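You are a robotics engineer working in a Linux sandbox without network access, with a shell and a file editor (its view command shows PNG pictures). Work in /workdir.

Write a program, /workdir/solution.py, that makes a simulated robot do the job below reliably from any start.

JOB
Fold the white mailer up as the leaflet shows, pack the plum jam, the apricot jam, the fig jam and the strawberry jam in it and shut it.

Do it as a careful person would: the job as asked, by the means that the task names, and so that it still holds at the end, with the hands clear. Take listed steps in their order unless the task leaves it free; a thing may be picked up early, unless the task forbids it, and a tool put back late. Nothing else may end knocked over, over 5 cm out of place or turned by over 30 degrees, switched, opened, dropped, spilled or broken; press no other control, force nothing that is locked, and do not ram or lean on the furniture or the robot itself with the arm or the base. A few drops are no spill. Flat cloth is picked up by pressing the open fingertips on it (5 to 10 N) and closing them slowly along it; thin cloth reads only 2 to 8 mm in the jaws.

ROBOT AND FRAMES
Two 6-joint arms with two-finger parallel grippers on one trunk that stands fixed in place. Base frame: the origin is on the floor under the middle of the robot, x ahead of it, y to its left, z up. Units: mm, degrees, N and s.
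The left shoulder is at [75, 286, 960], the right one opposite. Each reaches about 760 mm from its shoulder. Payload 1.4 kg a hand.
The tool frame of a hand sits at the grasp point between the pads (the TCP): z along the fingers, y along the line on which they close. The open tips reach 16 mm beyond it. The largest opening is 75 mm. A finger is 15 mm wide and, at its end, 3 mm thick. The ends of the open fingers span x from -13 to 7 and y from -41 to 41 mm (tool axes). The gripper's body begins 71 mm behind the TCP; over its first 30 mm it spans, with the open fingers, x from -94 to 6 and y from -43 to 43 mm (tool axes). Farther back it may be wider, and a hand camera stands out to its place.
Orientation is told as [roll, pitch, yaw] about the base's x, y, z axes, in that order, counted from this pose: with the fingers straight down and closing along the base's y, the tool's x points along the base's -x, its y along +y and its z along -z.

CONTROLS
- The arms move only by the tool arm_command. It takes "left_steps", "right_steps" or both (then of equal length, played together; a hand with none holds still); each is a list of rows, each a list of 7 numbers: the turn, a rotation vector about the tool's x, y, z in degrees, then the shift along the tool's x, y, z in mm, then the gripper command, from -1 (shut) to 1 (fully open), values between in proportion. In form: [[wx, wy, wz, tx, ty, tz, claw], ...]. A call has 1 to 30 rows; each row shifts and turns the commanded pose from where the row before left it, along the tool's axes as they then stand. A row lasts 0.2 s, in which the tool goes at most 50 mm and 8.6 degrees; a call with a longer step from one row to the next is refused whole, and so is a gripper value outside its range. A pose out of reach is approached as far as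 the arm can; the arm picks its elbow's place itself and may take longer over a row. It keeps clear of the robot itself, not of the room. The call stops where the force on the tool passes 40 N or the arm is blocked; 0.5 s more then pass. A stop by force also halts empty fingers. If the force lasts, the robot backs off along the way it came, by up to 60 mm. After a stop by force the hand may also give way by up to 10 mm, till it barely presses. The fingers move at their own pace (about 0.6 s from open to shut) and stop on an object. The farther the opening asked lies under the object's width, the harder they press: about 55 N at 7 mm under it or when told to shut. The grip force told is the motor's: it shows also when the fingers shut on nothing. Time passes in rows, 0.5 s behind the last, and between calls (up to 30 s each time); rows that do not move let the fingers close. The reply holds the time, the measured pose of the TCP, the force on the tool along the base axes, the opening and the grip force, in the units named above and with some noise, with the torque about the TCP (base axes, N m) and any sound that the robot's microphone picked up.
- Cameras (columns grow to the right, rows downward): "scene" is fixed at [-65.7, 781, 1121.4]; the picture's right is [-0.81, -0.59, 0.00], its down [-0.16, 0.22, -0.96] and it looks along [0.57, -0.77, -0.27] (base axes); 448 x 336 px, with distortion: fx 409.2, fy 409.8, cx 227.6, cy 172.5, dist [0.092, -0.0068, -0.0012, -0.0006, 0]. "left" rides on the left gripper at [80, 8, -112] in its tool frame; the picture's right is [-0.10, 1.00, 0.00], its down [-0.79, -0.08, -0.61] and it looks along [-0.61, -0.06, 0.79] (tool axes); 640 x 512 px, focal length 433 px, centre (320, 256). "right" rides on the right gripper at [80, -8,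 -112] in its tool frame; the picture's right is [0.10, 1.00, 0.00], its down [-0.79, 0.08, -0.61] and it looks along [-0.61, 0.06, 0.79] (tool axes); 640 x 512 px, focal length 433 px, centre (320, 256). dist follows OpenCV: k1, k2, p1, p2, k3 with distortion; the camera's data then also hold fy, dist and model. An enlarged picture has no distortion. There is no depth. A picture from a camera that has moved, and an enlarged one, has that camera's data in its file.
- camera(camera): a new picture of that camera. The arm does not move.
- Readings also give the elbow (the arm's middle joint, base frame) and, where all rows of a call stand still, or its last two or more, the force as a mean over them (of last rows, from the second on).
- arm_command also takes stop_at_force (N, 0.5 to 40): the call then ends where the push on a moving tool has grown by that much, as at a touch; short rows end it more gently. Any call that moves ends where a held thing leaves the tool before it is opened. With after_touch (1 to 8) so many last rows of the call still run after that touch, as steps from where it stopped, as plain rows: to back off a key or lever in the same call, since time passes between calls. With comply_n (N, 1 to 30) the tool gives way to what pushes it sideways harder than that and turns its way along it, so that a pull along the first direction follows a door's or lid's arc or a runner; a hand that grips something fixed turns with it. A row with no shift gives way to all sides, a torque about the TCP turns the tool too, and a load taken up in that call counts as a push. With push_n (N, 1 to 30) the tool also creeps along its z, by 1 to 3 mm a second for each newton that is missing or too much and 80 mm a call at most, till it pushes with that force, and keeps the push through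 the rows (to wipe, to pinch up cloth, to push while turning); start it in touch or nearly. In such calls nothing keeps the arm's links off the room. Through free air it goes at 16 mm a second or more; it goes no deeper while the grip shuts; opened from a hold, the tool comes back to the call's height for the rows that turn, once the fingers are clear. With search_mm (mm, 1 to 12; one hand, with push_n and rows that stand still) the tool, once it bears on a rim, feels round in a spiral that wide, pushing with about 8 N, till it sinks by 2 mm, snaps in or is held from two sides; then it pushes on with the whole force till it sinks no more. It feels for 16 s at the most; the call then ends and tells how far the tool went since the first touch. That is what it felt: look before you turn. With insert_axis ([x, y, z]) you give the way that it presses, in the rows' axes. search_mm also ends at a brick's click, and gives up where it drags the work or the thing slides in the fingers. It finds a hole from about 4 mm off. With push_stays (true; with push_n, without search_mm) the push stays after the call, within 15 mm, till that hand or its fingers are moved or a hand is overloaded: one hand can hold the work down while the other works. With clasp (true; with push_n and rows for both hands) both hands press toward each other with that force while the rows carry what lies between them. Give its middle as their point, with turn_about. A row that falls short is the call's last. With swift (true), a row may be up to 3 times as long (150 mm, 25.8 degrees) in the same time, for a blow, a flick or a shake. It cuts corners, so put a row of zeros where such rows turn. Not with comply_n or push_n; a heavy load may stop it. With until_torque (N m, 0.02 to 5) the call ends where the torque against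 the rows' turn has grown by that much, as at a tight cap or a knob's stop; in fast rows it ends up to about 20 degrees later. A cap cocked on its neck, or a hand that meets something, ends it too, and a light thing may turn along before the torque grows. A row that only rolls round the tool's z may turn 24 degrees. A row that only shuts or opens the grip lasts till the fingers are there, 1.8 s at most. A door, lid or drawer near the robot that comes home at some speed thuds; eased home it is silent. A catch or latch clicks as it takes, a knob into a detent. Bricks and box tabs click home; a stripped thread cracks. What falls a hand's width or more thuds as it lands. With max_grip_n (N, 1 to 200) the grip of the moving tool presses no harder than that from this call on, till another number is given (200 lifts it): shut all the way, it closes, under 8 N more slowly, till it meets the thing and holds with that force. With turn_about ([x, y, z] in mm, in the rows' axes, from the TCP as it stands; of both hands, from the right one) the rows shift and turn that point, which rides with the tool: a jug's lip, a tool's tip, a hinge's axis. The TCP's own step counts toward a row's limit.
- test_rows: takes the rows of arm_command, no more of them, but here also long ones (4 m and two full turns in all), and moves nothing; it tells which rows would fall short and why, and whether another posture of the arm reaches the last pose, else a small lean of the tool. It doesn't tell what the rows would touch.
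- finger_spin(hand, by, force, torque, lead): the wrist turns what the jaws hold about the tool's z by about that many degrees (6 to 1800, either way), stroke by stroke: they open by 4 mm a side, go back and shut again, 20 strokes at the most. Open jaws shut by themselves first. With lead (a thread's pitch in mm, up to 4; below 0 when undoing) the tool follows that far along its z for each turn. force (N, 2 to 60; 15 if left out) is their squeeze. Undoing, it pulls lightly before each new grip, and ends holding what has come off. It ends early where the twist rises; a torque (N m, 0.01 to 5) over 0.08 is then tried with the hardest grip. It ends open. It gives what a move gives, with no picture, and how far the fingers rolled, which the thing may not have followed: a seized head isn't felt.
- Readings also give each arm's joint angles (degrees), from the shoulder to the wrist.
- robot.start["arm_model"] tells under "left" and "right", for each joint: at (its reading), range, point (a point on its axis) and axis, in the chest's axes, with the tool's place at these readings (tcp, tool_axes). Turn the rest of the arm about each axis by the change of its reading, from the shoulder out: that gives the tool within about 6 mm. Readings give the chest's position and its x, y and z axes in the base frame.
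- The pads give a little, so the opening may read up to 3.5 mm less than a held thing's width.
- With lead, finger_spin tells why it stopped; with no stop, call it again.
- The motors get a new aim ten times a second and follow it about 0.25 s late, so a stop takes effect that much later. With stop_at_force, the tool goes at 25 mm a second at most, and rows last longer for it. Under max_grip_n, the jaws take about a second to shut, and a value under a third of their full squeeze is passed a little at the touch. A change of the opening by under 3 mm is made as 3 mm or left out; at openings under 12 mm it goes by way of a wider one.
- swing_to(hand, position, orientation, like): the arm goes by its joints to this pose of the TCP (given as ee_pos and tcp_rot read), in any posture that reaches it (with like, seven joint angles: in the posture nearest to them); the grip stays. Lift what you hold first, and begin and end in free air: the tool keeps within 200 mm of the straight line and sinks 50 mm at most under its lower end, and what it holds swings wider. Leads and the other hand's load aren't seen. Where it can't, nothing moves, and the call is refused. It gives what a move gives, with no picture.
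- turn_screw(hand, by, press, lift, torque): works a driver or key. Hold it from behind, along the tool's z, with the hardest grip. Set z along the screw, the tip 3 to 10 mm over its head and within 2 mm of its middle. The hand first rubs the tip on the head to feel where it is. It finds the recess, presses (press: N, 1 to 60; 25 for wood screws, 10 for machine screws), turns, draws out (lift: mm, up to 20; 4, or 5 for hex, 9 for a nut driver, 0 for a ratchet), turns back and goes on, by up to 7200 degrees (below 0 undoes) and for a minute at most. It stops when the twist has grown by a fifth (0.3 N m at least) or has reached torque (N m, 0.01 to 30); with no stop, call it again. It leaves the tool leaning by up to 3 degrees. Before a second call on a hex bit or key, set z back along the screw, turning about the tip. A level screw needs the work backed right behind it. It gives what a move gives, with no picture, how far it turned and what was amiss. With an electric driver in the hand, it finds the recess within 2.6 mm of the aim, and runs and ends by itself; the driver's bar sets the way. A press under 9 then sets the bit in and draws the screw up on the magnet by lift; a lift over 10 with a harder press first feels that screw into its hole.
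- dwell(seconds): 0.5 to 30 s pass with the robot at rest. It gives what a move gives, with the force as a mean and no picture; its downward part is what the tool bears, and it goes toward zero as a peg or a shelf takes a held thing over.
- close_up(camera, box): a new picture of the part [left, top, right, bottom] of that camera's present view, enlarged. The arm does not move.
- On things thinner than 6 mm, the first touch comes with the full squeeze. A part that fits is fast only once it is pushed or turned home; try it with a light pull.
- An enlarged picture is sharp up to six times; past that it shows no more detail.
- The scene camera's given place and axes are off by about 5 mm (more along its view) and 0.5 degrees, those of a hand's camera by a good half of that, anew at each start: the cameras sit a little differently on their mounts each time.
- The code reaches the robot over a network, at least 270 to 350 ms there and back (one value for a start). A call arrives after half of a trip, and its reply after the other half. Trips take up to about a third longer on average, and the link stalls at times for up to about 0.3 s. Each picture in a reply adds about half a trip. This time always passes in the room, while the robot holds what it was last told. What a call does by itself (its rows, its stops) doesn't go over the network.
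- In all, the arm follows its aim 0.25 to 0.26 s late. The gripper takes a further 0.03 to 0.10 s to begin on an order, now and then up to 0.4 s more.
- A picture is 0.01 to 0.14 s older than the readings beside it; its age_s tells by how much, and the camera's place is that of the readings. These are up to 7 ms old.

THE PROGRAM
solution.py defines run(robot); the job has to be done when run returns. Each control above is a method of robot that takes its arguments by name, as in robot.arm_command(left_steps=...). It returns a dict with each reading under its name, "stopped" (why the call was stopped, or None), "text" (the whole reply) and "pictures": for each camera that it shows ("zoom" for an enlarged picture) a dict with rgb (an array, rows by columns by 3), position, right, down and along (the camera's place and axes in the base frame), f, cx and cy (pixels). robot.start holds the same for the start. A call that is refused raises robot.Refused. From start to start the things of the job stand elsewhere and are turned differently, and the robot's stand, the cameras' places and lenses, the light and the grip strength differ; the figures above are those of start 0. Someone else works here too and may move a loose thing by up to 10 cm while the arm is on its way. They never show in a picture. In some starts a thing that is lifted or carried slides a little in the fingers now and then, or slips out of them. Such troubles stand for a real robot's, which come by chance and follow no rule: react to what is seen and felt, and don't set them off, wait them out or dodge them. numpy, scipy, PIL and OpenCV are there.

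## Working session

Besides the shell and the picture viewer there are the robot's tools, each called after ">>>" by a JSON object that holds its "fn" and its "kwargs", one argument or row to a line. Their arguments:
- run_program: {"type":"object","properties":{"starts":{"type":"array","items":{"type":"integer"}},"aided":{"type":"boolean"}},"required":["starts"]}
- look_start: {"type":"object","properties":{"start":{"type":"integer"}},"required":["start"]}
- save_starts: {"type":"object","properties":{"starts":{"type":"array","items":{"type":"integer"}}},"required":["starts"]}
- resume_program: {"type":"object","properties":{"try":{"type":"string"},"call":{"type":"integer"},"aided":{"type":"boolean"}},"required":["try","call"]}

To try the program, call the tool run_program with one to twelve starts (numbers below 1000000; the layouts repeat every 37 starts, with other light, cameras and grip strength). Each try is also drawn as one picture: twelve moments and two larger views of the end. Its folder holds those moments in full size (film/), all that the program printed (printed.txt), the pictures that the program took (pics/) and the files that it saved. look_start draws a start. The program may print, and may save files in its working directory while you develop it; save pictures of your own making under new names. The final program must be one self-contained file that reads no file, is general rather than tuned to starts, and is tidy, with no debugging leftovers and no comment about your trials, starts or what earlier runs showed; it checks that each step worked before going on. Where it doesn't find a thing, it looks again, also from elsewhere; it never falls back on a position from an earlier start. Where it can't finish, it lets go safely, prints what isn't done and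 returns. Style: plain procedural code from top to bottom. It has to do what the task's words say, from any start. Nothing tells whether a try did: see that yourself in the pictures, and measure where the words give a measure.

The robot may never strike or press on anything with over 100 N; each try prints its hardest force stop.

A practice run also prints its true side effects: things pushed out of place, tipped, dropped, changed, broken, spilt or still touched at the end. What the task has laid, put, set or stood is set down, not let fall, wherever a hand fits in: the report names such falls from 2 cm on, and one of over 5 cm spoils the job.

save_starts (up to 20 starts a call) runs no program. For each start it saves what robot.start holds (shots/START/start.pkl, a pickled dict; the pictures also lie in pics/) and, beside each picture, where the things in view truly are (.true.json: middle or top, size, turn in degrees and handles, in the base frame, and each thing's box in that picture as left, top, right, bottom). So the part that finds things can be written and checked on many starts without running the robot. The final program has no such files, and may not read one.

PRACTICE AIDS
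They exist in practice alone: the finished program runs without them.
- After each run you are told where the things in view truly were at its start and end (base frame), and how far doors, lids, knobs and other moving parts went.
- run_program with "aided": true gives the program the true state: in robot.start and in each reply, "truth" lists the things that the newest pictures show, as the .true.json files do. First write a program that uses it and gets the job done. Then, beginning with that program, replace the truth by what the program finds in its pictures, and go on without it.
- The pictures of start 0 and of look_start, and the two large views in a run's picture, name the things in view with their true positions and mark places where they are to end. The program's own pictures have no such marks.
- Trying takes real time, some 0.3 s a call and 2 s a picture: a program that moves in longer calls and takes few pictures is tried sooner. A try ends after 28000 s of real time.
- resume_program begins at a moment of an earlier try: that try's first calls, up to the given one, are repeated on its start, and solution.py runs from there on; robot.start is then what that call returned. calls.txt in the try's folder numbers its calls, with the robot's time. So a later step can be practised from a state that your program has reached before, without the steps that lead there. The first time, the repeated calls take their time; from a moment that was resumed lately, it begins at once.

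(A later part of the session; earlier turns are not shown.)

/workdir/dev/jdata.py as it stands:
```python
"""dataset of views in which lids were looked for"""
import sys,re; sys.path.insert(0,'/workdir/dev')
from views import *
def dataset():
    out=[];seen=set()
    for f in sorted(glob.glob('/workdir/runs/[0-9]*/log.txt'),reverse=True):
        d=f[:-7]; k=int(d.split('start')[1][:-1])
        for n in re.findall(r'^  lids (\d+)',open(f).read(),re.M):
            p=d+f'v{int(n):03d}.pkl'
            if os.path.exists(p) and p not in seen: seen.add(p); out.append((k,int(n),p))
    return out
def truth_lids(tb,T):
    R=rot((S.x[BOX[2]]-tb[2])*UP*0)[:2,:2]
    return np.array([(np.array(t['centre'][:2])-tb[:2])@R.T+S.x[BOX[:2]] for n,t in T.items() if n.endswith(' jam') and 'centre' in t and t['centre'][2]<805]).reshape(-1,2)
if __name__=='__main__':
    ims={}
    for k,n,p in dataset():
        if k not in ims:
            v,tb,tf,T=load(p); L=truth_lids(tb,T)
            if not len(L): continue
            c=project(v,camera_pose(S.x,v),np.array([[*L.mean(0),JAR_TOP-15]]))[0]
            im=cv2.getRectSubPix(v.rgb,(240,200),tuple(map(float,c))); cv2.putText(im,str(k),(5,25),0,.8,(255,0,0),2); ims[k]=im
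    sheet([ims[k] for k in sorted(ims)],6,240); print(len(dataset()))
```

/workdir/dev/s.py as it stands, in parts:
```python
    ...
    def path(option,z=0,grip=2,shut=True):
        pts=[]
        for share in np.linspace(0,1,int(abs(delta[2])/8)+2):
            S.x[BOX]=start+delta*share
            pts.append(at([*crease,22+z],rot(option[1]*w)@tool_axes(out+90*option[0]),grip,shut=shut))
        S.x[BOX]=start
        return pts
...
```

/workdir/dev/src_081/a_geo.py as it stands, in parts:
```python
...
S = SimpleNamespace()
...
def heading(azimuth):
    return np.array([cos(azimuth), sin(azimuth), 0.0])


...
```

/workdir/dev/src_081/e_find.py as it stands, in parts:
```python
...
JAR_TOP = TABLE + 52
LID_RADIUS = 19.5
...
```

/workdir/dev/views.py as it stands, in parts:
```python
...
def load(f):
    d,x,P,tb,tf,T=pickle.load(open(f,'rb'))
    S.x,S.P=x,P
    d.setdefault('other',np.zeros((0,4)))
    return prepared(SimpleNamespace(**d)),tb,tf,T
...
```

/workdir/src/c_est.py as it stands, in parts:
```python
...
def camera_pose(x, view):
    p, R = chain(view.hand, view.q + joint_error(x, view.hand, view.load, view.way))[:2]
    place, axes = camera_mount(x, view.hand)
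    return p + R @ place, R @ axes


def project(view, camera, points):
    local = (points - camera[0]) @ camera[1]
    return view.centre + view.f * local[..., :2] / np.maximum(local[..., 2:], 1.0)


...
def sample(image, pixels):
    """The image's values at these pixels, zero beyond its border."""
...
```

```bash
cd /workdir; cat src/h_pack.py; cat dev/h.py dev/r.py dev/j.py
```

```text
# ---------------------------------------------------------------- packing

SEATS = [(29, 32), (29, -32), (-22, 32), (-22, -32)]


def jar_point(place, R, grip, shut=False, press=0):
    """A way point with the pads round a jar whose lid is at this place."""
    return aim((np.asarray(place) - 15 * UP - R @ [-3, 0, 8], R), grip, [0, 0, -press], shut=shut)


def seat_point(slant, seat, z, grip=44, shut=True, press=0):
    """The jar over its seat in the mailer; on its way down it keeps off the back wall."""
    u = seat[0] - 12 * (seat[0] > 0 and z > 15)
    return jar_point(world([u, seat[1], CARD + 46 + z]), box_frame(S.x)[1] @ tool_axes(0, 0, slant), grip, shut, press)


def plan_packing():
    seats = easiest('right', seat_point, [(abs(slant - 22) / 4, slant) for slant in range(14, 35, 4)],
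                    lambda P: [P(seat, z) for seat in SEATS for z in (0, 80)])
    return SimpleNamespace(score=min(seats.score, plan_lid().score + 5))


def plan_jar(jar, seat):
    def point(option, z, grip, shut=False, press=0):
        azimuth = outward('right', jar) + option[1]
        return jar_point([*jar, JAR_TOP + z], tool_axes(azimuth, azimuth, option[0]), grip, shut, press)

    options = [(abs(slant - 22) / 4 + abs(yaw) / 15, (slant, yaw)) for slant in range(14, 47, 4) for yaw in (0, -20, 20, -40, 40)]
    return easiest('right', point, options, lambda P: [P(0, 62), P(80, 62)], further=lambda P: [seat_point(P.args[0][0], seat, z) for z in (0, 80)])


def holds_jar():
    return 38 < gap('right') < 50


def set_down(point):
    """Lowers the jar by point(height) till something bears it, and opens the jaws."""
    move('right', [point(14)], 12, 2)
    free = S.reading['right_contact_force'][2]
    for z in (10, 7, 4, 1, -1.5, -4, -6.5):
        move('right', [point(z)], 4, 2)
        if S.reading['right_contact_force'][2] > free + 7:
            break
    S.carrying = False
    move('right', [point(z + 1, 54, False)], 15, 2, 200)
    move('right', [point(14, 54, False), point(75, 54, False)], 15, 2)


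def pack_jar(_):
    """Takes the farthest jar and stands it on the next free seat, the back row first."""
    if len(S.jars) + S.packed < 4:
        find_jars(4 - S.packed)
    if not S.packed:
        placed_for((400, 100, 52), plan_packing, 105)
    S.jars.sort(key=lambda jar: np.linalg.norm(jar - [60, -300]))
    jar, seat = S.jars.pop().copy(), SEATS[S.packed]
    plan = plan_jar(jar, seat)
    P, over_seat = plan.point, partial(seat_point, plan.option[0], seat)
    park('left')
    go('right', P(60, 75), rest=2)
    lids = lids_in(look('right'), jar, 20, 0.75, 0.22)
    if not lids:
        raise Upset('the jar is no longer there')
    jar[:] = lids[0]
    move('right', [P(45, 62), P(0, 62)], 15, 1, 200)
    move('right', [P(0, 44, True)], 15, 3, 35)
    if not holds_jar():
        raise Upset('the jaws missed the jar')
    S.carrying = True
    try:
        move('right', [P(80, 44, True)], 15, 0)
        approach('right', lambda: over_seat(80))
        if not holds_jar():
            raise Upset('the jar has slipped out')
        move('right', [over_seat(70), over_seat(16)], 12, 0)
        set_down(over_seat)
    except Upset:
        if S.carrying and holds_jar():
            move('right', [shifted(S.aim['right'], UP * max(P(80, 44).p[2] - S.aim['right'].p[2], 0))], 15)
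            go('right', P(80, 44, True))
            set_down(lambda z, grip=44, shut=True: P(z, grip, shut))
        raise
    finally:
        S.carrying = False
    if not lids_in(look('right'), world([*seat, 0]), 18, least=0.3):
        raise Upset('the jar does not stand on its seat')
    S.packed += 1


def pack():
    until(lambda: S.packed == 4, pack_jar, 'not all the jars are in the mailer', 10)


# ---------------------------------------------------------------- shutting

# Points of the frame that is printed on the outside of the lid, each with the way across its line.
FRAME = np.array([(220, v, -CARD / 2, 1, 0, 0) for v in range(-55, 56, 3)]
                 + [(u, 66 * s, -CARD / 2, 0, 1, 0) for u in range(170, 211, 4) for s in (1, -1)])

LID_POSTURES = [(abs(slant) / 5 + abs(v) / 20, (flip, slant, v)) for flip in (1, -1) for slant in range(-40, 41, 8) for v in (-20, 0, 20)]
# How the tuck flap is pinched in and lowered behind the front wall: the lid's angle, where it is touched, and the tuck's crease.
TUCKING = [(120, 72, 70), (121, 70, 90), (123, 68, 110), (126, 66, 128), (130, 66, 138), (140, 66, 135), (150, 66, 126), (158, 66, 117)]


def square_wing(s, _):
    """Bends a wing that has come to lean outward back to upright, so that it will go inside the side wall."""
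    name = ('wing', s)
    start = fold(name)
    peak = start + 16 + (94 - start) / 0.6

    def point(option, angle, **more):
        return wing_point(option, s, {name: angle}, **more)

    options = [(abs(slant) / 6, (flip, slant)) for flip in (0, 180) for slant in range(-36, 37, 6)]
    plan = max((easiest(hand, point, options, lambda P: [P(start, out=90, grip=40), P(start), P(peak), P(90, out=90, grip=40)]) for hand in SIDE),
               key=lambda plan: plan.score)
    hand, P = plan.hand, plan.point
    approach(hand, lambda: P(start, out=90, grip=40))
    move(hand, [P(start, grip=40)], 15)
    move(hand, [P(start, shut=True)], 10, 3, 200)
    doubt(FOLD[name], 25)
    move(hand, [P(angle, shut=True) for angle in [*np.linspace(start, peak, 6), peak, peak, (peak + 90) / 2, 90]], 10)
    move(hand, [P(90, grip=40)] * 2 + [P(90, out=90, grip=40)], 12, 2)
    check(hand, {name: 90})


def lid_point(option, angle, radius, tilt=0, force=0, out=0, ahead=0, tuck=None):
    """A way point with one fingertip on the lid, which stands at this angle to the level; 180 is shut.

    With tuck, the other fingertip is on the tuck flap and holds its crease at that angle.
    """
    flip, slant, v = option

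    def along(direction):
        return np.array([cos(direction), 0, sin(direction)])

    hinge, grip = np.array([57.5, v, 64.5]), 75
    tip = hinge + radius * along(angle) + (1.4 + out) * along(angle - 90) + ahead * along(270 - tilt)
    if tuck is not None:
        span = hinge + 110.5 * along(angle) + np.interp(tuck, [70, 130], [44, 35]) * along(angle + tuck) + 1.4 * along(angle + tuck - 90) - tip
        tilt, grip = np.degrees(np.arctan2(span[2], -span[0])), min(np.linalg.norm(span), 75)
    return at(tip, rot([0, tilt, 0]) @ rot([slant, 0, 0]) @ tool_axes(90 * flip), grip, -flip, force * along(angle + 90))


def plan_lid():
    start = min(90 + fold('lid'), 50)
    return easiest('left', lid_point, LID_POSTURES, lambda P: [P(start, 122, 40, ahead=-60), P(start, 122, 40, ahead=24), P(180, 95, out=115)],
                   further=lambda P: [P(50, 112, 40, ahead=24), P(90, 92, 27), P(120, 74, tuck=52), P(158, 66, tuck=117), P(180, 95, -8)])


def frame_support(x, view):
    """How well the frame that is printed on the lid shows where this state has it."""
    steps = np.arange(-4.0, 4.1, 0.5)
    points = (FRAME[:, None, :3] + steps[:, None] * FRAME[:, None, 3:]).reshape(-1, 3)
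    pixels = project(view, camera_pose(x, view), on_panels(panel_poses(x), np.full(len(points), family('lid')[0]), points))
    bright = sample(view.tones[..., 0], pixels).reshape(len(FRAME), -1)
    line = np.clip((np.minimum(bright[:, :-8], bright[:, 8:]) - bright[:, 4:-4]) / 0.1, 0, 1) * (1 - 0.25 * np.abs(steps[4:-4]))
    return np.sum((line.max(axis=1) - 0.2) * sample(view.clear, pixels).reshape(len(FRAME), -1).min(axis=1))


def check_lid():
    """Sees how far the lid is shut. That takes several views, as a lid that is shut shows few edges of its own.

    Between the views the lid counts as standing, so that the hand keeps clear of it.
    """
    angles, scores = np.r_[-80.0:70:3, 70:94], []
    expect(FOLD['lid'], 25, 50)
    for view in views_of('left', world([0, 0, 40]), [(*posture[:3], posture[3] + 30) for posture in SURVEY]):
        expect(FOLD['lid'], 88, 40)
        if see(view):
            states = [np.where(np.arange(len(S.x)) == FOLD['lid'], angle, S.x) for angle in angles]
            scores.append([support(x, view) + 4 * frame_support(x, view) for x in states])
        if len(scores) == 3:
            return expect(FOLD['lid'], angles[np.argmax(np.sum(scores, axis=0))], 2)
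        expect(FOLD['lid'], 25, 50)
    raise Upset('the lid cannot be made out')


def reopen_lid():
    """Pushes a half-open lid back by the edge of its tuck flap, which gives both creases their spring again."""
    def point(option, u, z):
        flip, slant, v = option
        return at([u, v, z], rot([0, 30, 0]) @ rot([slant, 0, 0]) @ tool_axes(90 * flip))

    P = easiest('left', point, LID_POSTURES, lambda P: [P(-105, 170), P(-105, 118)], further=lambda P: [P(55, 118), P(-40, 175)]).point
    approach('left', lambda: P(-105, 170))
    doubt([FOLD['lid'], FOLD['tuck']], 35)
    move('left', [P(-105, 118), P(55, 118), P(55, 118), P(-60, 118), P(-75, 175)], 12, 2)
    for name, angle in (('lid', 10), ('tuck', 75)):
        expect(FOLD[name], angle, 20)
    survey('left', ['lid'])


def shut_lid(_):
    """Hooks the lid, swings it over, guides the tuck flap in behind the front wall and presses the lid home."""
    if 22 < fold('lid') < 70:
        reopen_lid()
    P, start = plan_lid().point, 90 + fold('lid')
    if start < 50:
        approach('left', lambda: P(start, 122, 40, 0, ahead=-60))
        move('left', [P(start, 124, 40, 0, ahead=24), P(start, 112, 40, 0, ahead=24)], 15)
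        move('left', [P(angle, 112, 40, ahead=24) for angle in np.linspace(start, 50, 5)], 12)
    else:
        approach('left', lambda: P(start, 92, np.interp(start, [60, 90, 125, 160], [38, 27, 27, -8]), 0, 12, -80))
    doubt(FOLD['lid'], 50)
    if start < 160:
        first = np.clip(start + 2, 120, 140)
        swung = [P(angle, 93, tilt) for angle, tilt in ((60, 38), (75, 32), (90, 27), (105, 26), (116, 32)) if angle > start - 15]
        move('left', swung + [P(first, 74, tuck=52)], 11)
        tucking = [P(max(angle, first), radius, tuck=tuck) for angle, radius, tuck in TUCKING]
        move('left', tucking[:5], 6, 3)
        move('left', tucking[5:], 6, 2)
    move('left', [P(160, 74, -10, 3), P(168, 85, -8, 4), P(175, 92, -8, 6)], 8, 2)
    move('left', [P(181, 95, -8, 12)], 8, 3)
    move('left', [P(180, 95, -8, 0, 10), P(180, 95, -8, 0, 70), P(180, 95, 0, 0, 115)], 12, 2)
    check_lid()


def shut():
    for name in [*WINGS, 'tuck']:
        doubt(FOLD[name], 8)
    until(lambda: max(map(spread, WINGS)) < 5, lambda _: survey('left', WINGS), 'the lid cannot be made out')
    for s in (1, -1):
        until(lambda: fold(('wing', s)) > 84, partial(square_wing, s), 'a wing of the lid leans outward')
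    until(lambda: fold('lid') > 88.5, shut_lid, 'the lid does not stay shut')


# ---------------------------------------------------------------- the job

def begin(robot):
    S.robot, S.reading = robot, robot.start
    begin_estimate()
    S.joints, S.way = {hand: read_joints(hand) for hand in SIDE}, {hand: np.zeros(6) for hand in SIDE}
    S.aim = {hand: aim(true_pose(hand), 75) for hand in SIDE}
    S.command, S.reckoned, S.holding, S.locked, S.pressed = {}, {}, {}, set(), set()
    S.edge, S.far, S.tray, S.jars = 140, 2000, None, []
    S.packed, S.carrying, S.clicked = 0, False, False
    for hand in SIDE:
        forget_aim(hand)


def look_round():
    """Finds the blank, the table's edge and the jars, and learns the errors of the arms on the way."""
    locate(LIKELY)
    for hand in SIDE:
        calibrate(hand)
    S.edge = find_table_edge()
    S.far = max(card_points(S.x)[:, 0].max() + 25, S.edge + 445)
    find_jars(4)
    S.tray = tray_under(S.jars)


def run(robot):
    begin(robot)
    steps = [(look_round, 'finding the things'), (fold_up, 'folding the mailer up'), (pack, 'packing the jars'), (shut, 'shutting the lid')]
    try:
        while steps:
            steps[0][0]()
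            steps.pop(0)
    except (Upset, Unfinished, robot.Refused) as trouble:
        print(f'Stopped because {trouble}. Not done: ' + ', '.join(what for _, what in steps) + '.')
    clear_hands()


# ---- dev harness
import pickle, time, traceback
np.set_printoptions(precision=1,suppress=True,linewidth=220)
LOG=open('log.txt','w')
D=SimpleNamespace(shares=[],n=0,T={},fresh=set(),verbose=True)
def say(*a): print(*a,file=LOG,flush=True)
SHORT={'front wall':'front','back wall':'back','lid':'lid','tuck flap':'tuck'}
for _n,_s in (('left',1),('right',-1)):
    for _a,_b in (('outer wall','outer'),('wall top','top'),('inner wall','inner'),('front ear','front ear'),('back ear','back ear'),('lid wing','wing')): SHORT[f'{_n} {_a}']=(_b,_s)
LONG={v:'white mailer '+k for k,v in SHORT.items()}
def nm(k): return k if isinstance(k,str) else ''.join(w[0] for w in k[0].split())+'.LR'[k[1]]
def tfolds(): return {SHORT[n[13:]]:t['now'] for n,t in D.T.items() if 'now' in t and n[13:] in SHORT}
def tbox():
    m=D.T.get('white mailer')
    return None if m is None else np.array([*m['centre'][:2],m['yaw']+90])
def tstate():
    m=D.T.get('white mailer')
    if m is None: return ''
    return ' '.join(f'{nm(k)}={v:.0f}' for k,v in tfolds().items() if abs(v)>1.5 and LONG[k] in D.fresh and k not in getattr(S,'locked',()))+f" B{tbox()}"+(f" tilt{m['tilt']} z{m['centre'][2]}" if m['tilt'] else '')
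def local(p):
    o,A=box_frame(S.x); return (p-o)@A
class Spy:
    def __init__(s,r): s.r=r; s.Refused=getattr(r,'Refused',Exception); s.start=r.start; s.eat(r.start)
    def eat(s,r):
        if 'truth' in r: D.fresh={t['name'] for t in r['truth']}
        for t in r.get('truth',[]): D.T[t['name']]=t
    def __getattr__(s,k):
        def f(**a):
            try: r=getattr(s.r,k)(**a)
            except s.Refused as e: say('   !! refused',k,str(e)[:200]); raise
            D.n+=1; s.eat(r)
            for l in r['text'].split('\n'):
                if k=='arm_command' and l.strip() and not l.startswith(('left_','right_','chest','clock')) and 'joints allow' not in l and 'stops so far' not in l and ('held thing' not in l or S.carrying): say('   !!',D.n,l[:150],*([r['left_contact_force'],r['right_contact_force']] if 'limit' in l else []))
            return r
        return f
def st(tag='',*hands):
    o=[]
    for h in hands:
        p,R=true_pose(h); A=box_frame(S.x)[1]
        o+=[h[0],local(p+TIP*R[:,2]).round(),'F',(np.array(S.reading[h+'_contact_force'])@A).round(),'g',gap(h),round(squeeze(h))]
    say('  .',D.n,tag,*o,tstate())
def snap(size=110,at=(0,0,50)):
    print('snap',file=open('snaps.txt','a')); p=D.scene
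    d=world(at)-p['position']; u=p['cx']+p['f']*(d@p['right'])/(d@p['along']); v=p['cy']+p['f']*(d@p['down'])/(d@p['along'])
    h=size*p['f']/(d@p['along'])
    S.robot.close_up(camera='scene',box=[int(max(0,u-h*4/3)),int(max(0,v-h)),int(min(448,u+h*4/3)),int(min(336,v+h))])
def checkpoint(name):
    pickle.dump(({k:v for k,v in vars(S).items() if k!='robot'},vars(D)),open(f'cp_{name}.pkl','wb'))
def resume(robot,tr,name):
    a,b=pickle.load(open(f'/workdir/runs/{tr}/cp_{name}.pkl','rb'))
    S.pressed=set(WINGS); vars(S).update(a); vars(D).update(b); S.robot=Spy(robot)
def _safe(f,/,*a,**k):
    try: f(*a,**k)
    except Exception: say('   ?? harness',traceback.format_exc()[-300:])
def _wrap(name,before=None,after=None):
    f=globals()[name]
    def g(*a,**k):
        if before: _safe(before,*a,**k)
        r=f(*a,**k)
        if after: _safe(after,r,*a,**k)
        return r
    globals()[name]=g
def _desc(a):
    if isinstance(a,SimpleNamespace): return f"{a.hand[0]} {a.score:.0f} {np.round(a.option,0).tolist() if not any(isinstance(o,tuple) for o in np.atleast_1d(np.array(a.option,object))) else [o if isinstance(o,tuple) else round(o) for o in a.option]}"
    return nm(a) if isinstance(a,tuple) and isinstance(a[0],str) else str(a)
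def _title(n):
    def f(*a,**k):
        if not S.holding and not S.carrying: checkpoint(D.n)
        say(f"== {D.n} t{S.reading.get('clock',0):.0f}",n,*map(_desc,[*a,*k.values()]),S.x[BOX].round())
    return f
for _n in 'slide drag lift_flap fold_flap press_flap hold_down grip_wall raise_front_wall raise_back_wall fold_ear roll_over latch close_side pack_jar square_wing reopen_lid shut_lid recover find_jars fold_up pack shut'.split(): _wrap(_n,_title(_n))
def _looked(v,hand):
    if v is not None: pickle.dump((dict(vars(v),tones=None,clear=None),S.x,S.P,tbox(),tfolds(),D.T),open(f'v{D.n:03d}.pkl','wb'))
_wrap('look',None,_looked)
_wrap('fit_view',None,lambda r,*a,**k: D.shares.append(round(float(r),2)))
def _bf0(v,*a): D.shares=[]; D.l0=local(true_pose(v.hand)[0]); D.unsure=[n for n in CREASES if spread(n)>3]
def _bf1(r,v,*a):
    T=tfolds(); say('  fit',D.n,v.hand[0],D.shares,'' if r else 'FAILED','moved',(local(true_pose(v.hand)[0])-D.l0).round(),*(['off',(S.x[BOX]-tbox()).round()] if tbox() is not None else []),
        *[f"{nm(n)}={fold(n):.0f}~{spread(n):.0f}/{T.get(n,np.nan):.0f}{'' if LONG[n] in D.fresh else '?'}"+('WRONG' if LONG[n] in D.fresh and spread(n)<5 and abs(T[n]-fold(n))>6 else '') for n in CREASES if n in D.unsure or (LONG[n] in D.fresh and abs(T.get(n,0)-fold(n))>6 and n not in S.locked)])
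_wrap('best_fit',_bf0,_bf1)
_wrap('drive',None,lambda r,ways,*a,**k: st('',*[h for h in ways if S.aim[h].p[2]<TABLE+getattr(D,"zlog",130) or S.carrying]) if any(S.aim[h].p[2]<TABLE+getattr(D,"zlog",130) for h in ways) or S.carrying else None)
_wrap('set_jaws',None,lambda r,h,*a,**k: st('jaws',h))
_wrap('lids_in',None,lambda r,*a,**k: say('  lids',D.n,*[l.round() for l in r],'best %.2f'%lid_scores(a[0],a[1],a[2],1.5)[0].max(),'true',*[np.array(t['centre']) for n,t in D.T.items() if n.endswith(' jam') and 'goal' not in n and n in D.fresh]))
_wrap('table_edge_in',None,lambda r,v: say('  edge in',D.n,v.hand[0],r))
_wrap('locate',None,lambda r,*a: say('  located',D.n,S.x[BOX],tstate()))
_wrap('find_table_edge',None,lambda r,*a: say('  edge',r))
_wrap('check_lid',None,lambda r: say('  lid seen at',fold('lid'),tstate()))
def _ups(s,*a): Exception.__init__(s,*a); say('   !! UPSET',D.n,*a,'in',[f.name for f in traceback.extract_stack()[-8:-1] if f.name not in('g','<lambda>')])
Upset.__init__=_ups
Unfinished.__init__=lambda s,*a:(Exception.__init__(s,*a),say('   !! UNFINISHED',D.n,*a))[0]
_run=run
def run(robot):
    D.scene={k:v for k,v in robot.start['pictures']['scene'].items() if k!='rgb'}
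    try: _run(Spy(robot))
    except Exception: say('   !! ERROR',traceback.format_exc())
    say('== end',D.n,S.reading.get('clock'),tstate())

import glob as _g
def auto_resume(robot):
    for f in sorted(_g.glob('/workdir/runs/*/cp_*.pkl'),reverse=True):
        if not f.split('/')[3][:3] in BATCHES: continue
        n=int(f.split('cp_')[1][:-4]) if f.split('cp_')[1][:-4].isdigit() else -1
        a,b=pickle.load(open(f,'rb')); r=a['reading']
        if abs(r.get('clock',0)-robot.start['clock'])<3 and all(np.allclose(r[h+'_ee_pos'],robot.start[h+'_ee_pos'],atol=1.0) for h in SIDE):
            vars(S).update(a); vars(D).update(b); S.robot=Spy(robot); say('resumed',f); return
    raise SystemExit('no checkpoint')
def run(robot):
    auto_resume(robot)
    try: job()
    except Exception: say('   !! ERROR',traceback.format_exc()[-600:])
    say('== end',D.n,S.reading.get('clock'),tstate())
BATCHES=['081']
STAGES=[[(10, 10, 0, 1,0), (20, 20, 0, 1,0), (30, 26, -1, 1,0), (45, 33, -3, 1,2), (60, 30, -6, 1,6)],[(75, 22, -9, 1,11), (90, 15, -11, 0,14)], [(105, 14, -11, -2,12)], [(120, 19, -8, -6,5)],[(135, 26, -6, -9,0), (148, 32, -4, -12,0), (160, 36, -2, -15,0)]]
GRIP=38
def job():
    plan = plan_back_wall()
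    G, wing = plan.point, ('wing', 1)
    hold_down(plan.holder)
    holder = S.holding['right']
    start = (fold('back'), fold('back') + fold('lid'), fold(wing))
    approach('left', lambda: G(*start, out=100, grip=40))
    move('left', [G(*start, grip=40)], 15)
    move('left', [G(*start, shut=True)], 10, 6, GRIP)
    for part in STAGES:
        braced = aim((holder.p, holder.R), holder.grip, holder.force - part[-1][2] * heading(S.x[BOX[2]]))
        ws=[]
        for back, slope, du, dz, lead in part:
            w=G(back, slope, shut=True, force=(du, 0, dz)); w2=G(back,slope-lead)
            w.p=w.p+(w.R-w2.R)@[0,0,6]; w.R=w2.R; ws.append(w)
        drive({'left': ws, 'right': [braced]}, 12, 0)
        A=box_frame(S.x)[1]
        say('   want',back,slope,local(w.p+TIP*w.R[:,2]).round(),'turn',(rot_vector(true_pose('left')[1]@w.R.T)@A).round())
```

```bash
cd /workdir; ls shots | wc -l; python3 - <<'E'
import json,glob,collections
c=collections.Counter()
for d in sorted(glob.glob('shots/*/')):
    names=set()
    for f in glob.glob(d+'**/*.true.json',recursive=True):
        j=json.load(open(f))
        th=j if isinstance(j,list) else j.get('things',j)
        for t in th: names.add(t['name'])
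    for n in names: c[n]+=1
for n,k in sorted(c.items()): print(k,n)
E
ls runs | tail -30; du -sh runs; nproc
```

```text
37
37 apricot jam
37 fig jam
7 jam tray
37 plum jam
37 strawberry jam
37 white mailer
37 white mailer back wall
36 white mailer front wall
37 white mailer inside
4 white mailer left back ear
35 white mailer left front ear
7 white mailer left inner wall
2 white mailer left lid wing
33 white mailer left outer wall
23 white mailer left wall top
3 white mailer lid
30 white mailer right back ear
36 white mailer right front ear
34 white mailer right inner wall
12 white mailer right lid wing
35 white mailer right outer wall
34 white mailer right wall top
2 white mailer tuck flap
079_start87
080_start38
080_start40
080_start42
080_start46
080_start49
080_start55
080_start56
080_start63
080_start69
080_start81
080_start90
080_start95
081_start38
081_start42
081_start46
081_start49
081_start55
081_start56
081_start63
081_start81
081_start90
081_start95
082_start55
083_start55
084_start55
085_start55
086_start55
087_start90
088_start90
5.1G	runs
2
```

View /workdir/pics/m.png

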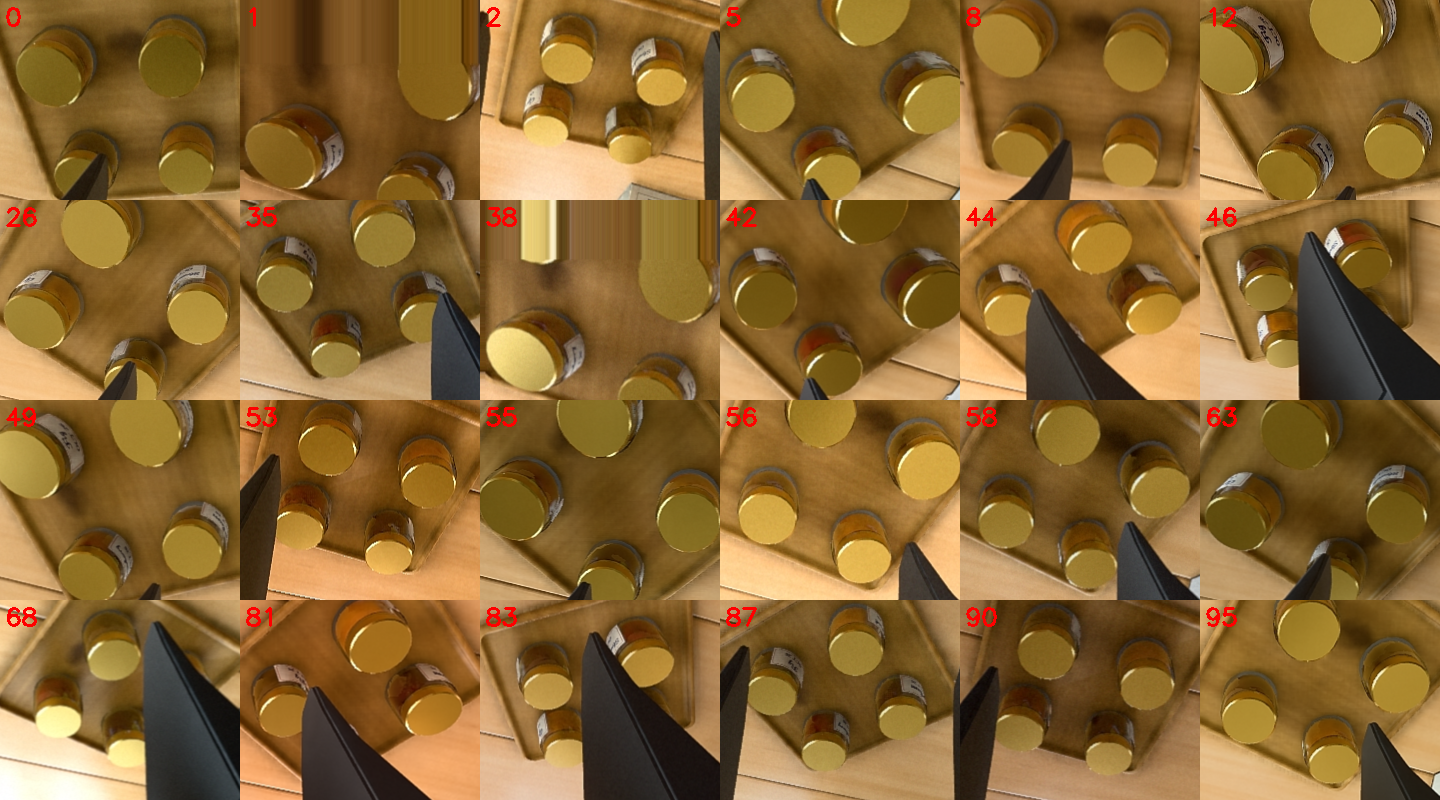

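```bash
cd /workdir; cat > dev/jeval.py <<'E'
"""evaluates lid_scores on the saved views"""
import sys; sys.path.insert(0,'/workdir/dev')
from jdata import *
CACHE='/tmp/jcache.pkl'
def cases():
    if os.path.exists(CACHE): return pickle.load(open(CACHE,'rb'))
    out=[]
    for k,n,p in dataset():
        v,tb,tf,T=load(p); L=truth_lids(tb,T)
        if not len(L): continue
        out.append((k,n,p,L))
    pickle.dump(out,open(CACHE,'wb')); return out
def visible(v,l):
    ring=np.array([[*(l+LID_RADIUS*heading(a)[:2]),JAR_TOP] for a in range(0,360,15)])
    return float(np.mean(sample(v.clear,project(v,camera_pose(S.x,v),ring))>0.99))
if __name__=='__main__':
    import collections
    c=collections.Counter((k) for k,n,p,L in cases()); print(c)
    for k,n,p,L in cases()[:40]:
        v=load(p)[0]; print(k,n,p[14:-9],len(L),[round(visible(v,l),1) for l in L],camera_pose(S.x,v)[0].round())
E
python3 dev/jeval.py; grep -n "lids" runs/081_start46/log.txt | cut -c1-260
```

```text
Counter({46: 27, 2: 20, 83: 14, 95: 11, 42: 11, 68: 11, 5: 11, 44: 11, 63: 10, 38: 10, 8: 10, 53: 10, 35: 10, 0: 10, 90: 9, 56: 9, 55: 9, 49: 9, 87: 9, 12: 9, 81: 2, 58: 2, 26: 2, 1: 2})
95 52 081_start95 4 [1.0, 0.8, 1.0, 1.0] [ 333. -246. 1100.]
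95 439 081_start95 4 [0.5, 1.0, 0.5, 0.0] [ 391. -184.  944.]
95 453 081_start95 4 [0.0, 1.0, 0.0, 0.0] [366.   6. 954.]
95 455 081_start95 4 [1.0, 0.0, 0.4, 0.5] [ 360. -243.  932.]
95 467 081_start95 4 [1.0, 0.0, 0.9, 1.0] [ 334. -246. 1100.]
95 469 081_start95 4 [1.0, 0.0, 0.4, 0.5] [ 354. -248.  934.]
95 481 081_start95 4 [1.0, 1.0, 0.0, 0.0] [417. -34. 944.]
95 483 081_start95 4 [0.0, 0.8, 1.0, 0.6] [ 326. -175.  952.]
95 498 081_start95 4 [0.8, 1.0, 1.0, 0.0] [348. -19. 964.]
95 500 081_start95 4 [0.7, 0.0, 0.0, 1.0] [ 299. -233.  952.]
95 516 081_start95 4 [1.0, 0.6, 1.0, 1.0] [401. -59. 963.]
90 53 081_start90 4 [1.0, 1.0, 1.0, 0.7] [ 329. -245. 1090.]
90 458 081_start90 4 [1.0, 0.5, 0.0, 0.5] [ 470. -247.  934.]
90 474 081_start90 4 [1.0, 0.0, 0.0, 0.0] [358.  14. 943.]
90 476 081_start90 4 [0.0, 0.2, 0.1, 1.0] [ 435. -268.  923.]
90 490 081_start90 4 [1.0, 0.0, 0.0, 1.0] [407. -27. 933.]
90 492 081_start90 4 [0.0, 1.0, 0.5, 0.9] [ 399. -244.  942.]
90 508 081_start90 4 [1.0, 1.0, 0.0, 0.8] [338. -11. 952.]
90 510 081_start90 4 [0.0, 0.0, 1.0, 0.0] [ 369. -264.  942.]
90 525 081_start90 4 [0.7, 1.0, 1.0, 1.0] [389. -51. 953.]
81 52 081_start81 4 [1.0, 1.0, 0.6, 0.0] [ 341. -246. 1090.]
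81 54 081_start81 4 [0.0, 0.0, 1.0, 0.1] [ 326. -324. 1088.]
63 52 081_start63 4 [1.0, 1.0, 0.4, 1.0] [ 331. -245. 1093.]
63 54 081_start63 4 [1.0, 1.0, 1.0, 1.0] [ 317. -319. 1090.]
63 361 081_start63 4 [0.0, 0.0, 1.0, 0.4] [ 422. -321.  946.]
63 377 081_start63 4 [0.0, 0.0, 1.0, 0.0] [324.  34. 956.]
63 380 081_start63 4 [0.0, 1.0, 0.0, 0.1] [ 369. -334.  936.]
63 396 081_start63 4 [0.0, 1.0, 1.0, 0.0] [373.  -8. 945.]
63 398 081_start63 4 [0.4, 0.0, 0.0, 1.0] [ 346. -263.  952.]
63 413 081_start63 4 [0.0, 0.7, 1.0, 1.0] [304.   5. 962.]
63 416 081_start63 4 [1.0, 0.0, 0.0, 0.0] [ 306. -310.  942.]
63 430 081_start63 4 [1.0, 1.0, 0.5, 1.0] [354. -38. 956.]
56 52 081_start56 4 [1.0, 1.0, 1.0, 1.0] [ 336. -243. 1090.]
56 381 081_start56 4 [0.6, 1.0, 0.2, 0.0] [ 385. -184.  944.]
56 396 081_start56 4 [0.0, 1.0, 0.0, 0.0] [317.  40. 954.]
56 398 081_start56 4 [1.0, 0.0, 0.3, 0.2] [ 367. -244.  940.]
56 415 081_start56 4 [1.0, 1.0, 0.0, 0.0] [370.   2. 955.]
56 417 081_start56 4 [1.0, 0.0, 1.0, 0.6] [ 311. -183.  941.]
56 433 081_start56 4 [0.7, 1.0, 1.0, 0.0] [294.  10. 953.]
56 435 081_start56 4 [0.0, 0.0, 0.0, 1.0] [ 290. -242.  941.]
35:  lids 52 [ 528. -122.] best 0.47 true [ 544. -131.  799.] [609. -86. 799.] [564. -20. 799.] [498. -66. 799.]
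36:  lids 54 [ 524. -122.] [ 536. -287.] best 0.58 true [ 544. -131.  799.] [609. -86. 799.] [564. -20. 799.] [498. -66. 799.]
37:  lids 56 [482. -55.] [542. -10.] best 0.68 true [ 544. -131.  799.] [609. -86. 799.] [564. -20. 799.] [498. -66. 799.]
338:  lids 359 [549. -10.] best 0.60 true [ 544. -131.  799.] [609. -86. 799.] [564. -20. 799.] [498. -66. 799.]
353:  lids 374 [391. 146.] best 0.72 true [ 544. -131.  799.] [609. -86. 799.] [410. 136. 796.] [498. -66. 799.]
356:  lids 376 [ 509. -112.] best 0.37 true [ 544. -131.  799.] [609. -86. 799.] [410. 136. 796.] [498. -66. 799.]
364:  lids 386 best 0.31 true [ 547. -112.  799.] [609. -86. 799.] [410. 136. 796.] [498. -66. 799.]
365:  lids 388 [ 525. -106.] [ 532. -288.] best 0.54 true [ 547. -112.  799.] [609. -86. 799.] [410. 136. 796.] [498. -66. 799.]
366:  lids 390 [480. -58.] [386. 130.] best 0.71 true [ 547. -112.  799.] [609. -86. 799.] [410. 136. 796.] [498. -66. 799.]
368:  lids 392 [532. -99.] best 0.36 true [ 547. -112.  799.] [609. -86. 799.] [410. 136. 796.] [498. -66. 799.]
383:  lids 407 [442. 107.] best 0.73 true [460.  96. 796.] [609. -86. 799.] [410. 137. 796.] [498. -66. 799.]
386:  lids 409 [482. -54.] best 0.58 true [460.  96. 796.] [609. -86. 799.] [410. 137. 796.] [498. -66. 799.]
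401:  lids 424 [362. 108.] best 0.83 true [460.  96. 796.] [609. -86. 799.] [410. 137. 796.] [378.  98. 796.]
404:  lids 426 [ 513. -293.] best 0.28 true [460.  96. 796.] [609. -86. 799.] [410. 137. 796.] [378.  98. 796.]
412:  lids 435 best 0.27 true [460.  96. 796.] [609. -86. 799.] [410. 137. 796.] [378.  98. 796.]
413:  lids 437 [ 531. -290.] [ 374. -294.] best 0.46 true [460.  96. 796.] [609. -86. 799.] [410. 137. 796.] [378.  98. 796.]
415:  lids 439 [ 513. -292.] best 0.28 true [460.  96. 796.] [609. -86. 799.] [410. 137. 796.] [378.  98. 796.]
423:  lids 448 [ 388. -297.] best 0.39 true [460.  96. 796.] [609. -86. 799.] [410. 137. 796.] [378.  98. 796.]
431:  lids 457 best 0.33 true [460.  96. 796.] [609. -86. 799.] [410. 137. 796.] [378.  98. 796.]
432:  lids 459 [ 534. -290.] best 0.47 true [460.  96. 796.] [609. -86. 799.] [410. 137. 796.] [378.  98. 796.]
434:  lids 461 [ 514. -293.] best 0.22 true [460.  96. 796.] [609. -86. 799.] [410. 137. 796.] [378.  98. 796.]
442:  lids 470 best 0.27 true [460.  96. 796.] [609. -86. 799.] [410. 137. 796.] [378.  98. 796.]
443:  lids 472 [ 532. -290.] best 0.48 true [460.  96. 796.] [609. -86. 799.] [410. 137. 796.] [378.  98. 796.]
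445:  lids 474 [ 513. -293.] best 0.29 true [460.  96. 796.] [609. -86. 799.] [410. 137. 796.] [378.  98. 796.]
453:  lids 483 best 0.26 true [460.  96. 796.] [609. -86. 799.] [410. 137. 796.] [378.  98. 796.]
454:  lids 485 [ 534. -288.] best 0.49 true [460.  96. 796.] [609. -86. 799.] [410. 137. 796.] [378.  98. 796.]
456:  lids 487 [ 514. -292.] best 0.27 true [460.  96. 796.] [609. -86. 799.] [410. 137. 796.] [378.  98. 796.]
```

```bash
cd /workdir; cat > dev/jev2.py <<'E'
import sys; sys.path.insert(0,'/workdir/dev')
from jeval import *
import time
def rectified(view, middle, half, cell, rim):
    steps = np.arange(-int(half / cell) - rim, int(half / cell) + rim + 1) * cell
    x, y = np.meshgrid(middle[0] + steps, middle[1] + steps)
    pixels = project(view, camera_pose(S.x, view), np.dstack([x, y, np.full_like(x, JAR_TOP)]))
    return np.dstack([x,y]), pixels
def new_scores(view, middle, half, cell, P=dict()):
    g0=P.get('g0',0.02); e0=P.get('e0',0.012)
    rim=int(32/cell)
    grid,pixels=rectified(view,middle,half,cell,rim)
    colours=cv2.GaussianBlur(np.log(sample(view.rgb.astype(np.float32),pixels)+12),(0,0),P.get('blur',0.8)/cell)
    seen=np.float32(sample(view.clear,pixels)>0.99)
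    dy,dx=np.gradient(colours,cell,axis=(0,1))
    xx,yy,xy=(np.sum(a*b,axis=2)/3 for a,b in ((dx,dx),(dy,dy),(dx,dy)))
    norm=seen/(xx+yy+g0**2)
    ky,kx=np.mgrid[-rim:rim+1,-rim:rim+1]*cell
    r=np.hypot(kx,ky)+1e-6
    def mean(image,kernel,weight): return cv2.filter2D(np.float32(image),-1,np.float32(kernel/weight.sum()))
    ring=np.exp(-((r-P.get('R',19.5))/P.get('w',1.2))**2)
    disc=1.0*(r<P.get('rd',16)); out=1.0*(np.abs(r-26)<3)
    shown=mean(seen,ring,ring)
    edge=mean((xx-yy)*norm,ring*(kx**2-ky**2)/r**2,ring)+mean(2*xy*norm,ring*2*kx*ky/r**2,ring)
    rough=mean((xx+yy)*norm,disc,disc)/np.maximum(mean(seen,disc,disc),0.1)
    yellow=colours@np.float32([-0.7,1,-0.3])
    yl=mean(yellow*seen,disc,disc)/np.maximum(mean(seen,disc,disc),0.1)
    yo=mean(yellow*seen,out,out)/np.maximum(mean(seen,out,out),0.1)
    return np.dstack([edge,rough,yl,yl-yo,shown])[rim:-rim,rim:-rim],grid[rim:-rim,rim:-rim],colours[rim:-rim,rim:-rim]
def peaks(s,grid,n=10):
    s=s.copy(); out=[]
    for _ in range(n):
        i=np.unravel_index(s.argmax(),s.shape); out.append(i); s[np.linalg.norm(grid-grid[i],axis=2)<10]=-9
    return out
if __name__=='__main__':
    rows=[];ims=[]
    for k,n,p,L in cases():
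        v=load(p)[0]; eye=camera_pose(S.x,v)[0]
        high=eye[2]>1040
        F,grid,col=new_scores(v,eye[:2]+[130,0] if high else eye[:2]+[50,0],270 if high else 150,1.0)
        for i in peaks(F[...,0]-F[...,1]*0.7,grid,12):
            d=np.linalg.norm(L-grid[i],axis=1).min()
            rows.append([k,n,high,d,*F[i],*grid[i]])
            ims.append(np.uint8(np.clip(np.exp(cv2.getRectSubPix(col,(70,70),(float(i[1]),float(i[0]))))-12,0,255)))
    pickle.dump((np.array(rows),np.array(ims)),open('/tmp/jrows.pkl','wb'))
E
time python3 dev/jev2.py; python3 - <<'E'
import pickle,numpy as np,cv2
R,I=pickle.load(open('/tmp/jrows.pkl','rb'))
s=R[:,4]-0.7*R[:,5]
o=np.argsort(-s)
print(len(R))
for a in range(0,900,50): print(a,round(s[o[a]],2),(R[o[a:a+50],3]<25).sum(),(R[o[a:a+50],3]<12).sum())
ims=[]
for i in o[300:700:2]:
    im=cv2.resize(I[i],(76,76)); cv2.putText(im,'%.2f'%s[i],(1,10),0,.38,(0,0,255) if R[i,3]<25 else (255,0,0),1); ims.append(im)
cv2.imwrite('/workdir/pics/m.png',np.vstack([np.hstack(ims[k:k+20]) for k in range(0,200,20)])[...,::-1])
E
```

```text
2856
0 0.84 50 50
50 0.69 50 50
100 0.66 50 50
150 0.63 50 50
200 0.58 50 49
250 0.54 50 48
300 0.5 50 48
350 0.43 47 43
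400 0.36 42 40
450 0.3 26 24
500 0.25 9 8
550 0.23 7 3
600 0.22 4 2
650 0.21 5 2
700 0.21 6 4
750 0.2 3 2
800 0.2 4 1
850 0.19 5 3
real	0m53.246s
user	0m53.719s
sys	0m0.660s
```

View /workdir/pics/m.png

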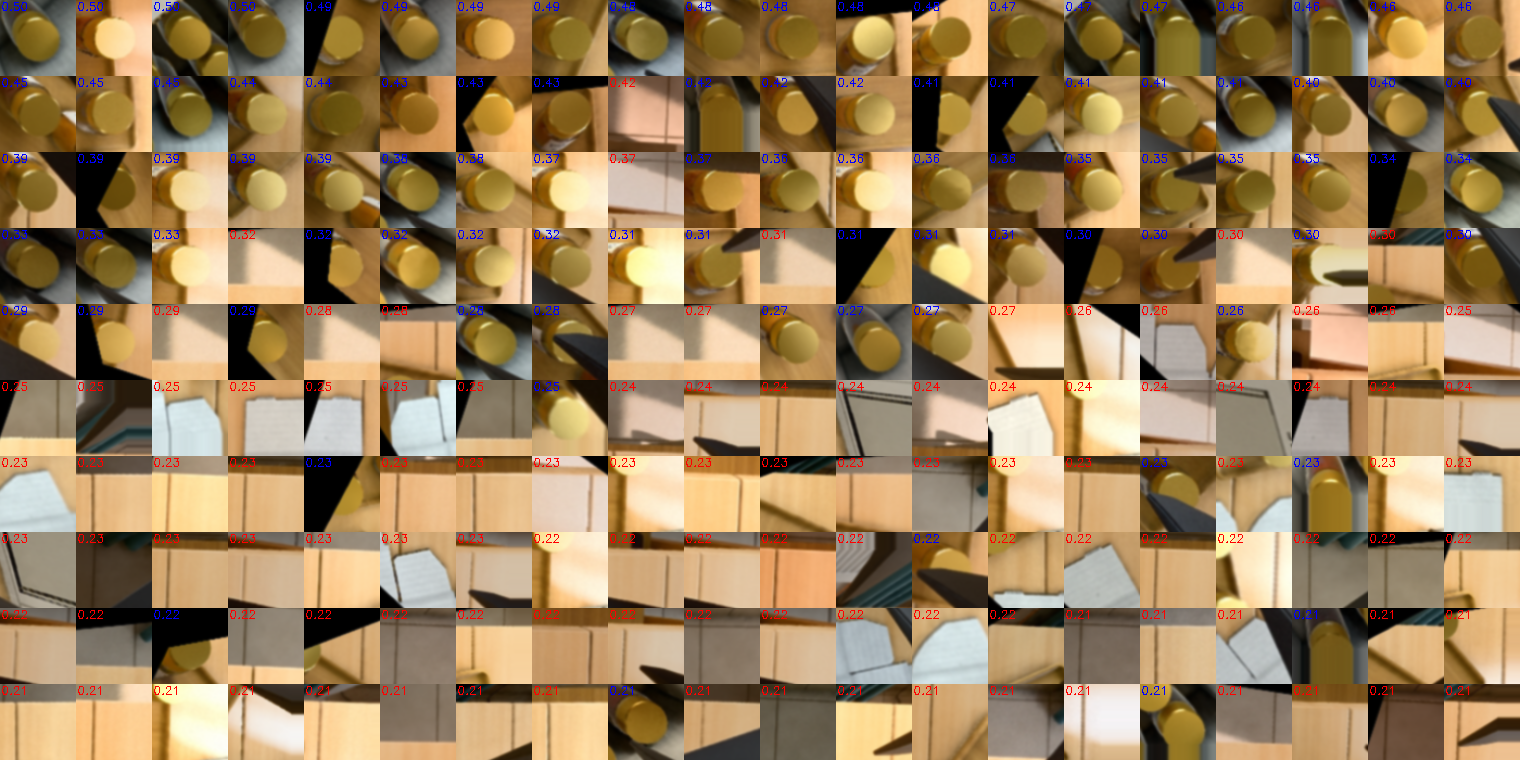

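```bash
cd /workdir; cat > dev/jev3.py <<'E'
import sys; sys.path.insert(0,'/workdir/dev')
from jev2 import *
def feats(view, middle, half, cell, g0=0.02, blur=0.8, R=19.5, w=1.2, rd=16):
    rim=int(32/cell)
    grid,pixels=rectified(view,middle,half,cell,rim)
    colours=cv2.GaussianBlur(np.log(sample(view.rgb.astype(np.float32),pixels)+12),(0,0),blur/cell)
    seen=np.float32(sample(view.clear,pixels)>0.99)
    dy,dx=np.gradient(colours,cell,axis=(0,1))
    z=np.mean((dx+1j*dy)**2,axis=2); strength=seen*np.abs(z)/(np.abs(z)+g0**2); z=z/(np.abs(z)+1e-12)
    ky,kx=np.mgrid[-rim:rim+1,-rim:rim+1]*cell
    r=np.hypot(kx,ky)+1e-6; n=((kx+1j*ky)/r)**2
    def mean(image,kernel,weight): return cv2.filter2D(np.float32(image),-1,np.float32(kernel/weight.sum()))
    ring=np.exp(-((r-R)/w)**2)
    disc=1.0*(r<rd); out=1.0*(np.abs(r-26)<3)
    H=[mean(strength*(z**k).real,ring*(n**k).real,ring)+mean(strength*(z**k).imag,ring*(n**k).imag,ring) for k in (1,2,3)]
    dn=np.maximum(mean(seen,disc,disc),0.1)
    rough=mean(strength,disc,disc)/dn
    yellow=colours@np.float32([-0.7,1,-0.3])
    yl=mean(yellow*seen,disc,disc)/dn
    warm=mean((colours[...,0]-colours[...,2])*seen,disc,disc)/dn
    yo=mean(yellow*seen,out,out)/np.maximum(mean(seen,out,out),0.1)
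    return np.dstack([*H,rough,yl,yl-yo,warm,mean(seen,ring,ring)])[rim:-rim,rim:-rim],grid[rim:-rim,rim:-rim],colours[rim:-rim,rim:-rim]
def collect(**P):
    rows=[];ims=[]
    for k,n,p,L in cases():
        v=load(p)[0]; eye=camera_pose(S.x,v)[0]
        high=eye[2]>1040
        F,grid,col=feats(v,eye[:2]+[130,0] if high else eye[:2]+[50,0],270 if high else 150,1.0,**P)
        for i in peaks(F[...,:3].mean(2)-F[...,3]*0.3+np.clip(F[...,5],0,0.1),grid,12):
            d=np.linalg.norm(L-grid[i],axis=1).min()
            rows.append([k,n,high,d,*F[i],*grid[i]])
            ims.append(np.uint8(np.clip(np.exp(cv2.getRectSubPix(col,(70,70),(float(i[1]),float(i[0]))))-12,0,255)))
    return np.array(rows),np.array(ims)
if __name__=='__main__':
    pickle.dump(collect(),open('/tmp/jrows.pkl','wb'))
E
time python3 dev/jev3.py; python3 - <<'E'
import pickle,numpy as np,cv2
np.set_printoptions(precision=2,suppress=True,linewidth=200)
R,I=pickle.load(open('/tmp/jrows.pkl','rb'))
pos=(R[:,3]<22)&(R[:,11]>0.9)&(R[:,4]>0.3); neg=R[:,3]>30
print(pos.sum(),neg.sum())
for j,nme in enumerate('H1 H2 H3 rough yl dy warm shown'.split()):
    print(nme,np.percentile(R[pos,4+j],[0,1,5,50,95,100]),np.percentile(R[neg,4+j],[0,5,50,95,99,100]))
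s=R[:,4:7].mean(1)-0.3*R[:,7]+np.clip(R[:,9],0,0.1)
print(np.percentile(s[pos],[0,1,5,50]),np.percentile(s[neg],[95,99,99.7,100]))
o=np.argsort(-s); ims=[]
for i in o[390:590]:
    im=cv2.resize(I[i],(76,76)); cv2.putText(im,'%.2f'%s[i],(1,10),0,.38,(0,0,255) if R[i,3]<25 else (255,0,0),1); cv2.circle(im,(38,38),1,(255,0,0)); ims.append(im)
cv2.imwrite('/workdir/pics/m.png',np.vstack([np.hstack(ims[k:k+20]) for k in range(0,200,20)])[...,::-1])
E
```

```text
680 1882
H1 [0.3  0.31 0.33 0.64 0.84 0.88] [-0.04  0.01  0.14  0.33  0.43  0.53]
H2 [0.   0.07 0.12 0.43 0.68 0.76] [-0.02  0.    0.08  0.19  0.37  0.46]
H3 [-0.07 -0.02  0.01  0.3   0.55  0.66] [-0.08  0.    0.03  0.12  0.26  0.43]
rough [0.02 0.04 0.09 0.36 0.65 0.83] [-0.   -0.    0.04  0.34  0.84  0.89]
yl [0.   0.01 0.05 0.12 0.2  0.27] [-0.11 -0.05 -0.    0.04  0.12  0.18]
dy [-0.01 -0.    0.02  0.09  0.16  0.25] [-0.42 -0.04  0.02  0.08  0.11  0.14]
warm [0.21 0.38 0.63 1.15 1.55 1.86] [-0.14 -0.    0.01  0.77  1.71  2.15]
shown [0.93 0.96 1.   1.   1.   1.  ] [0.   0.05 0.38 1.   1.   1.  ]
[0.04 0.07 0.1  0.43] [0.15 0.18 0.21 0.27]
real	1m4.115s
user	1m4.461s
sys	0m0.700s
```

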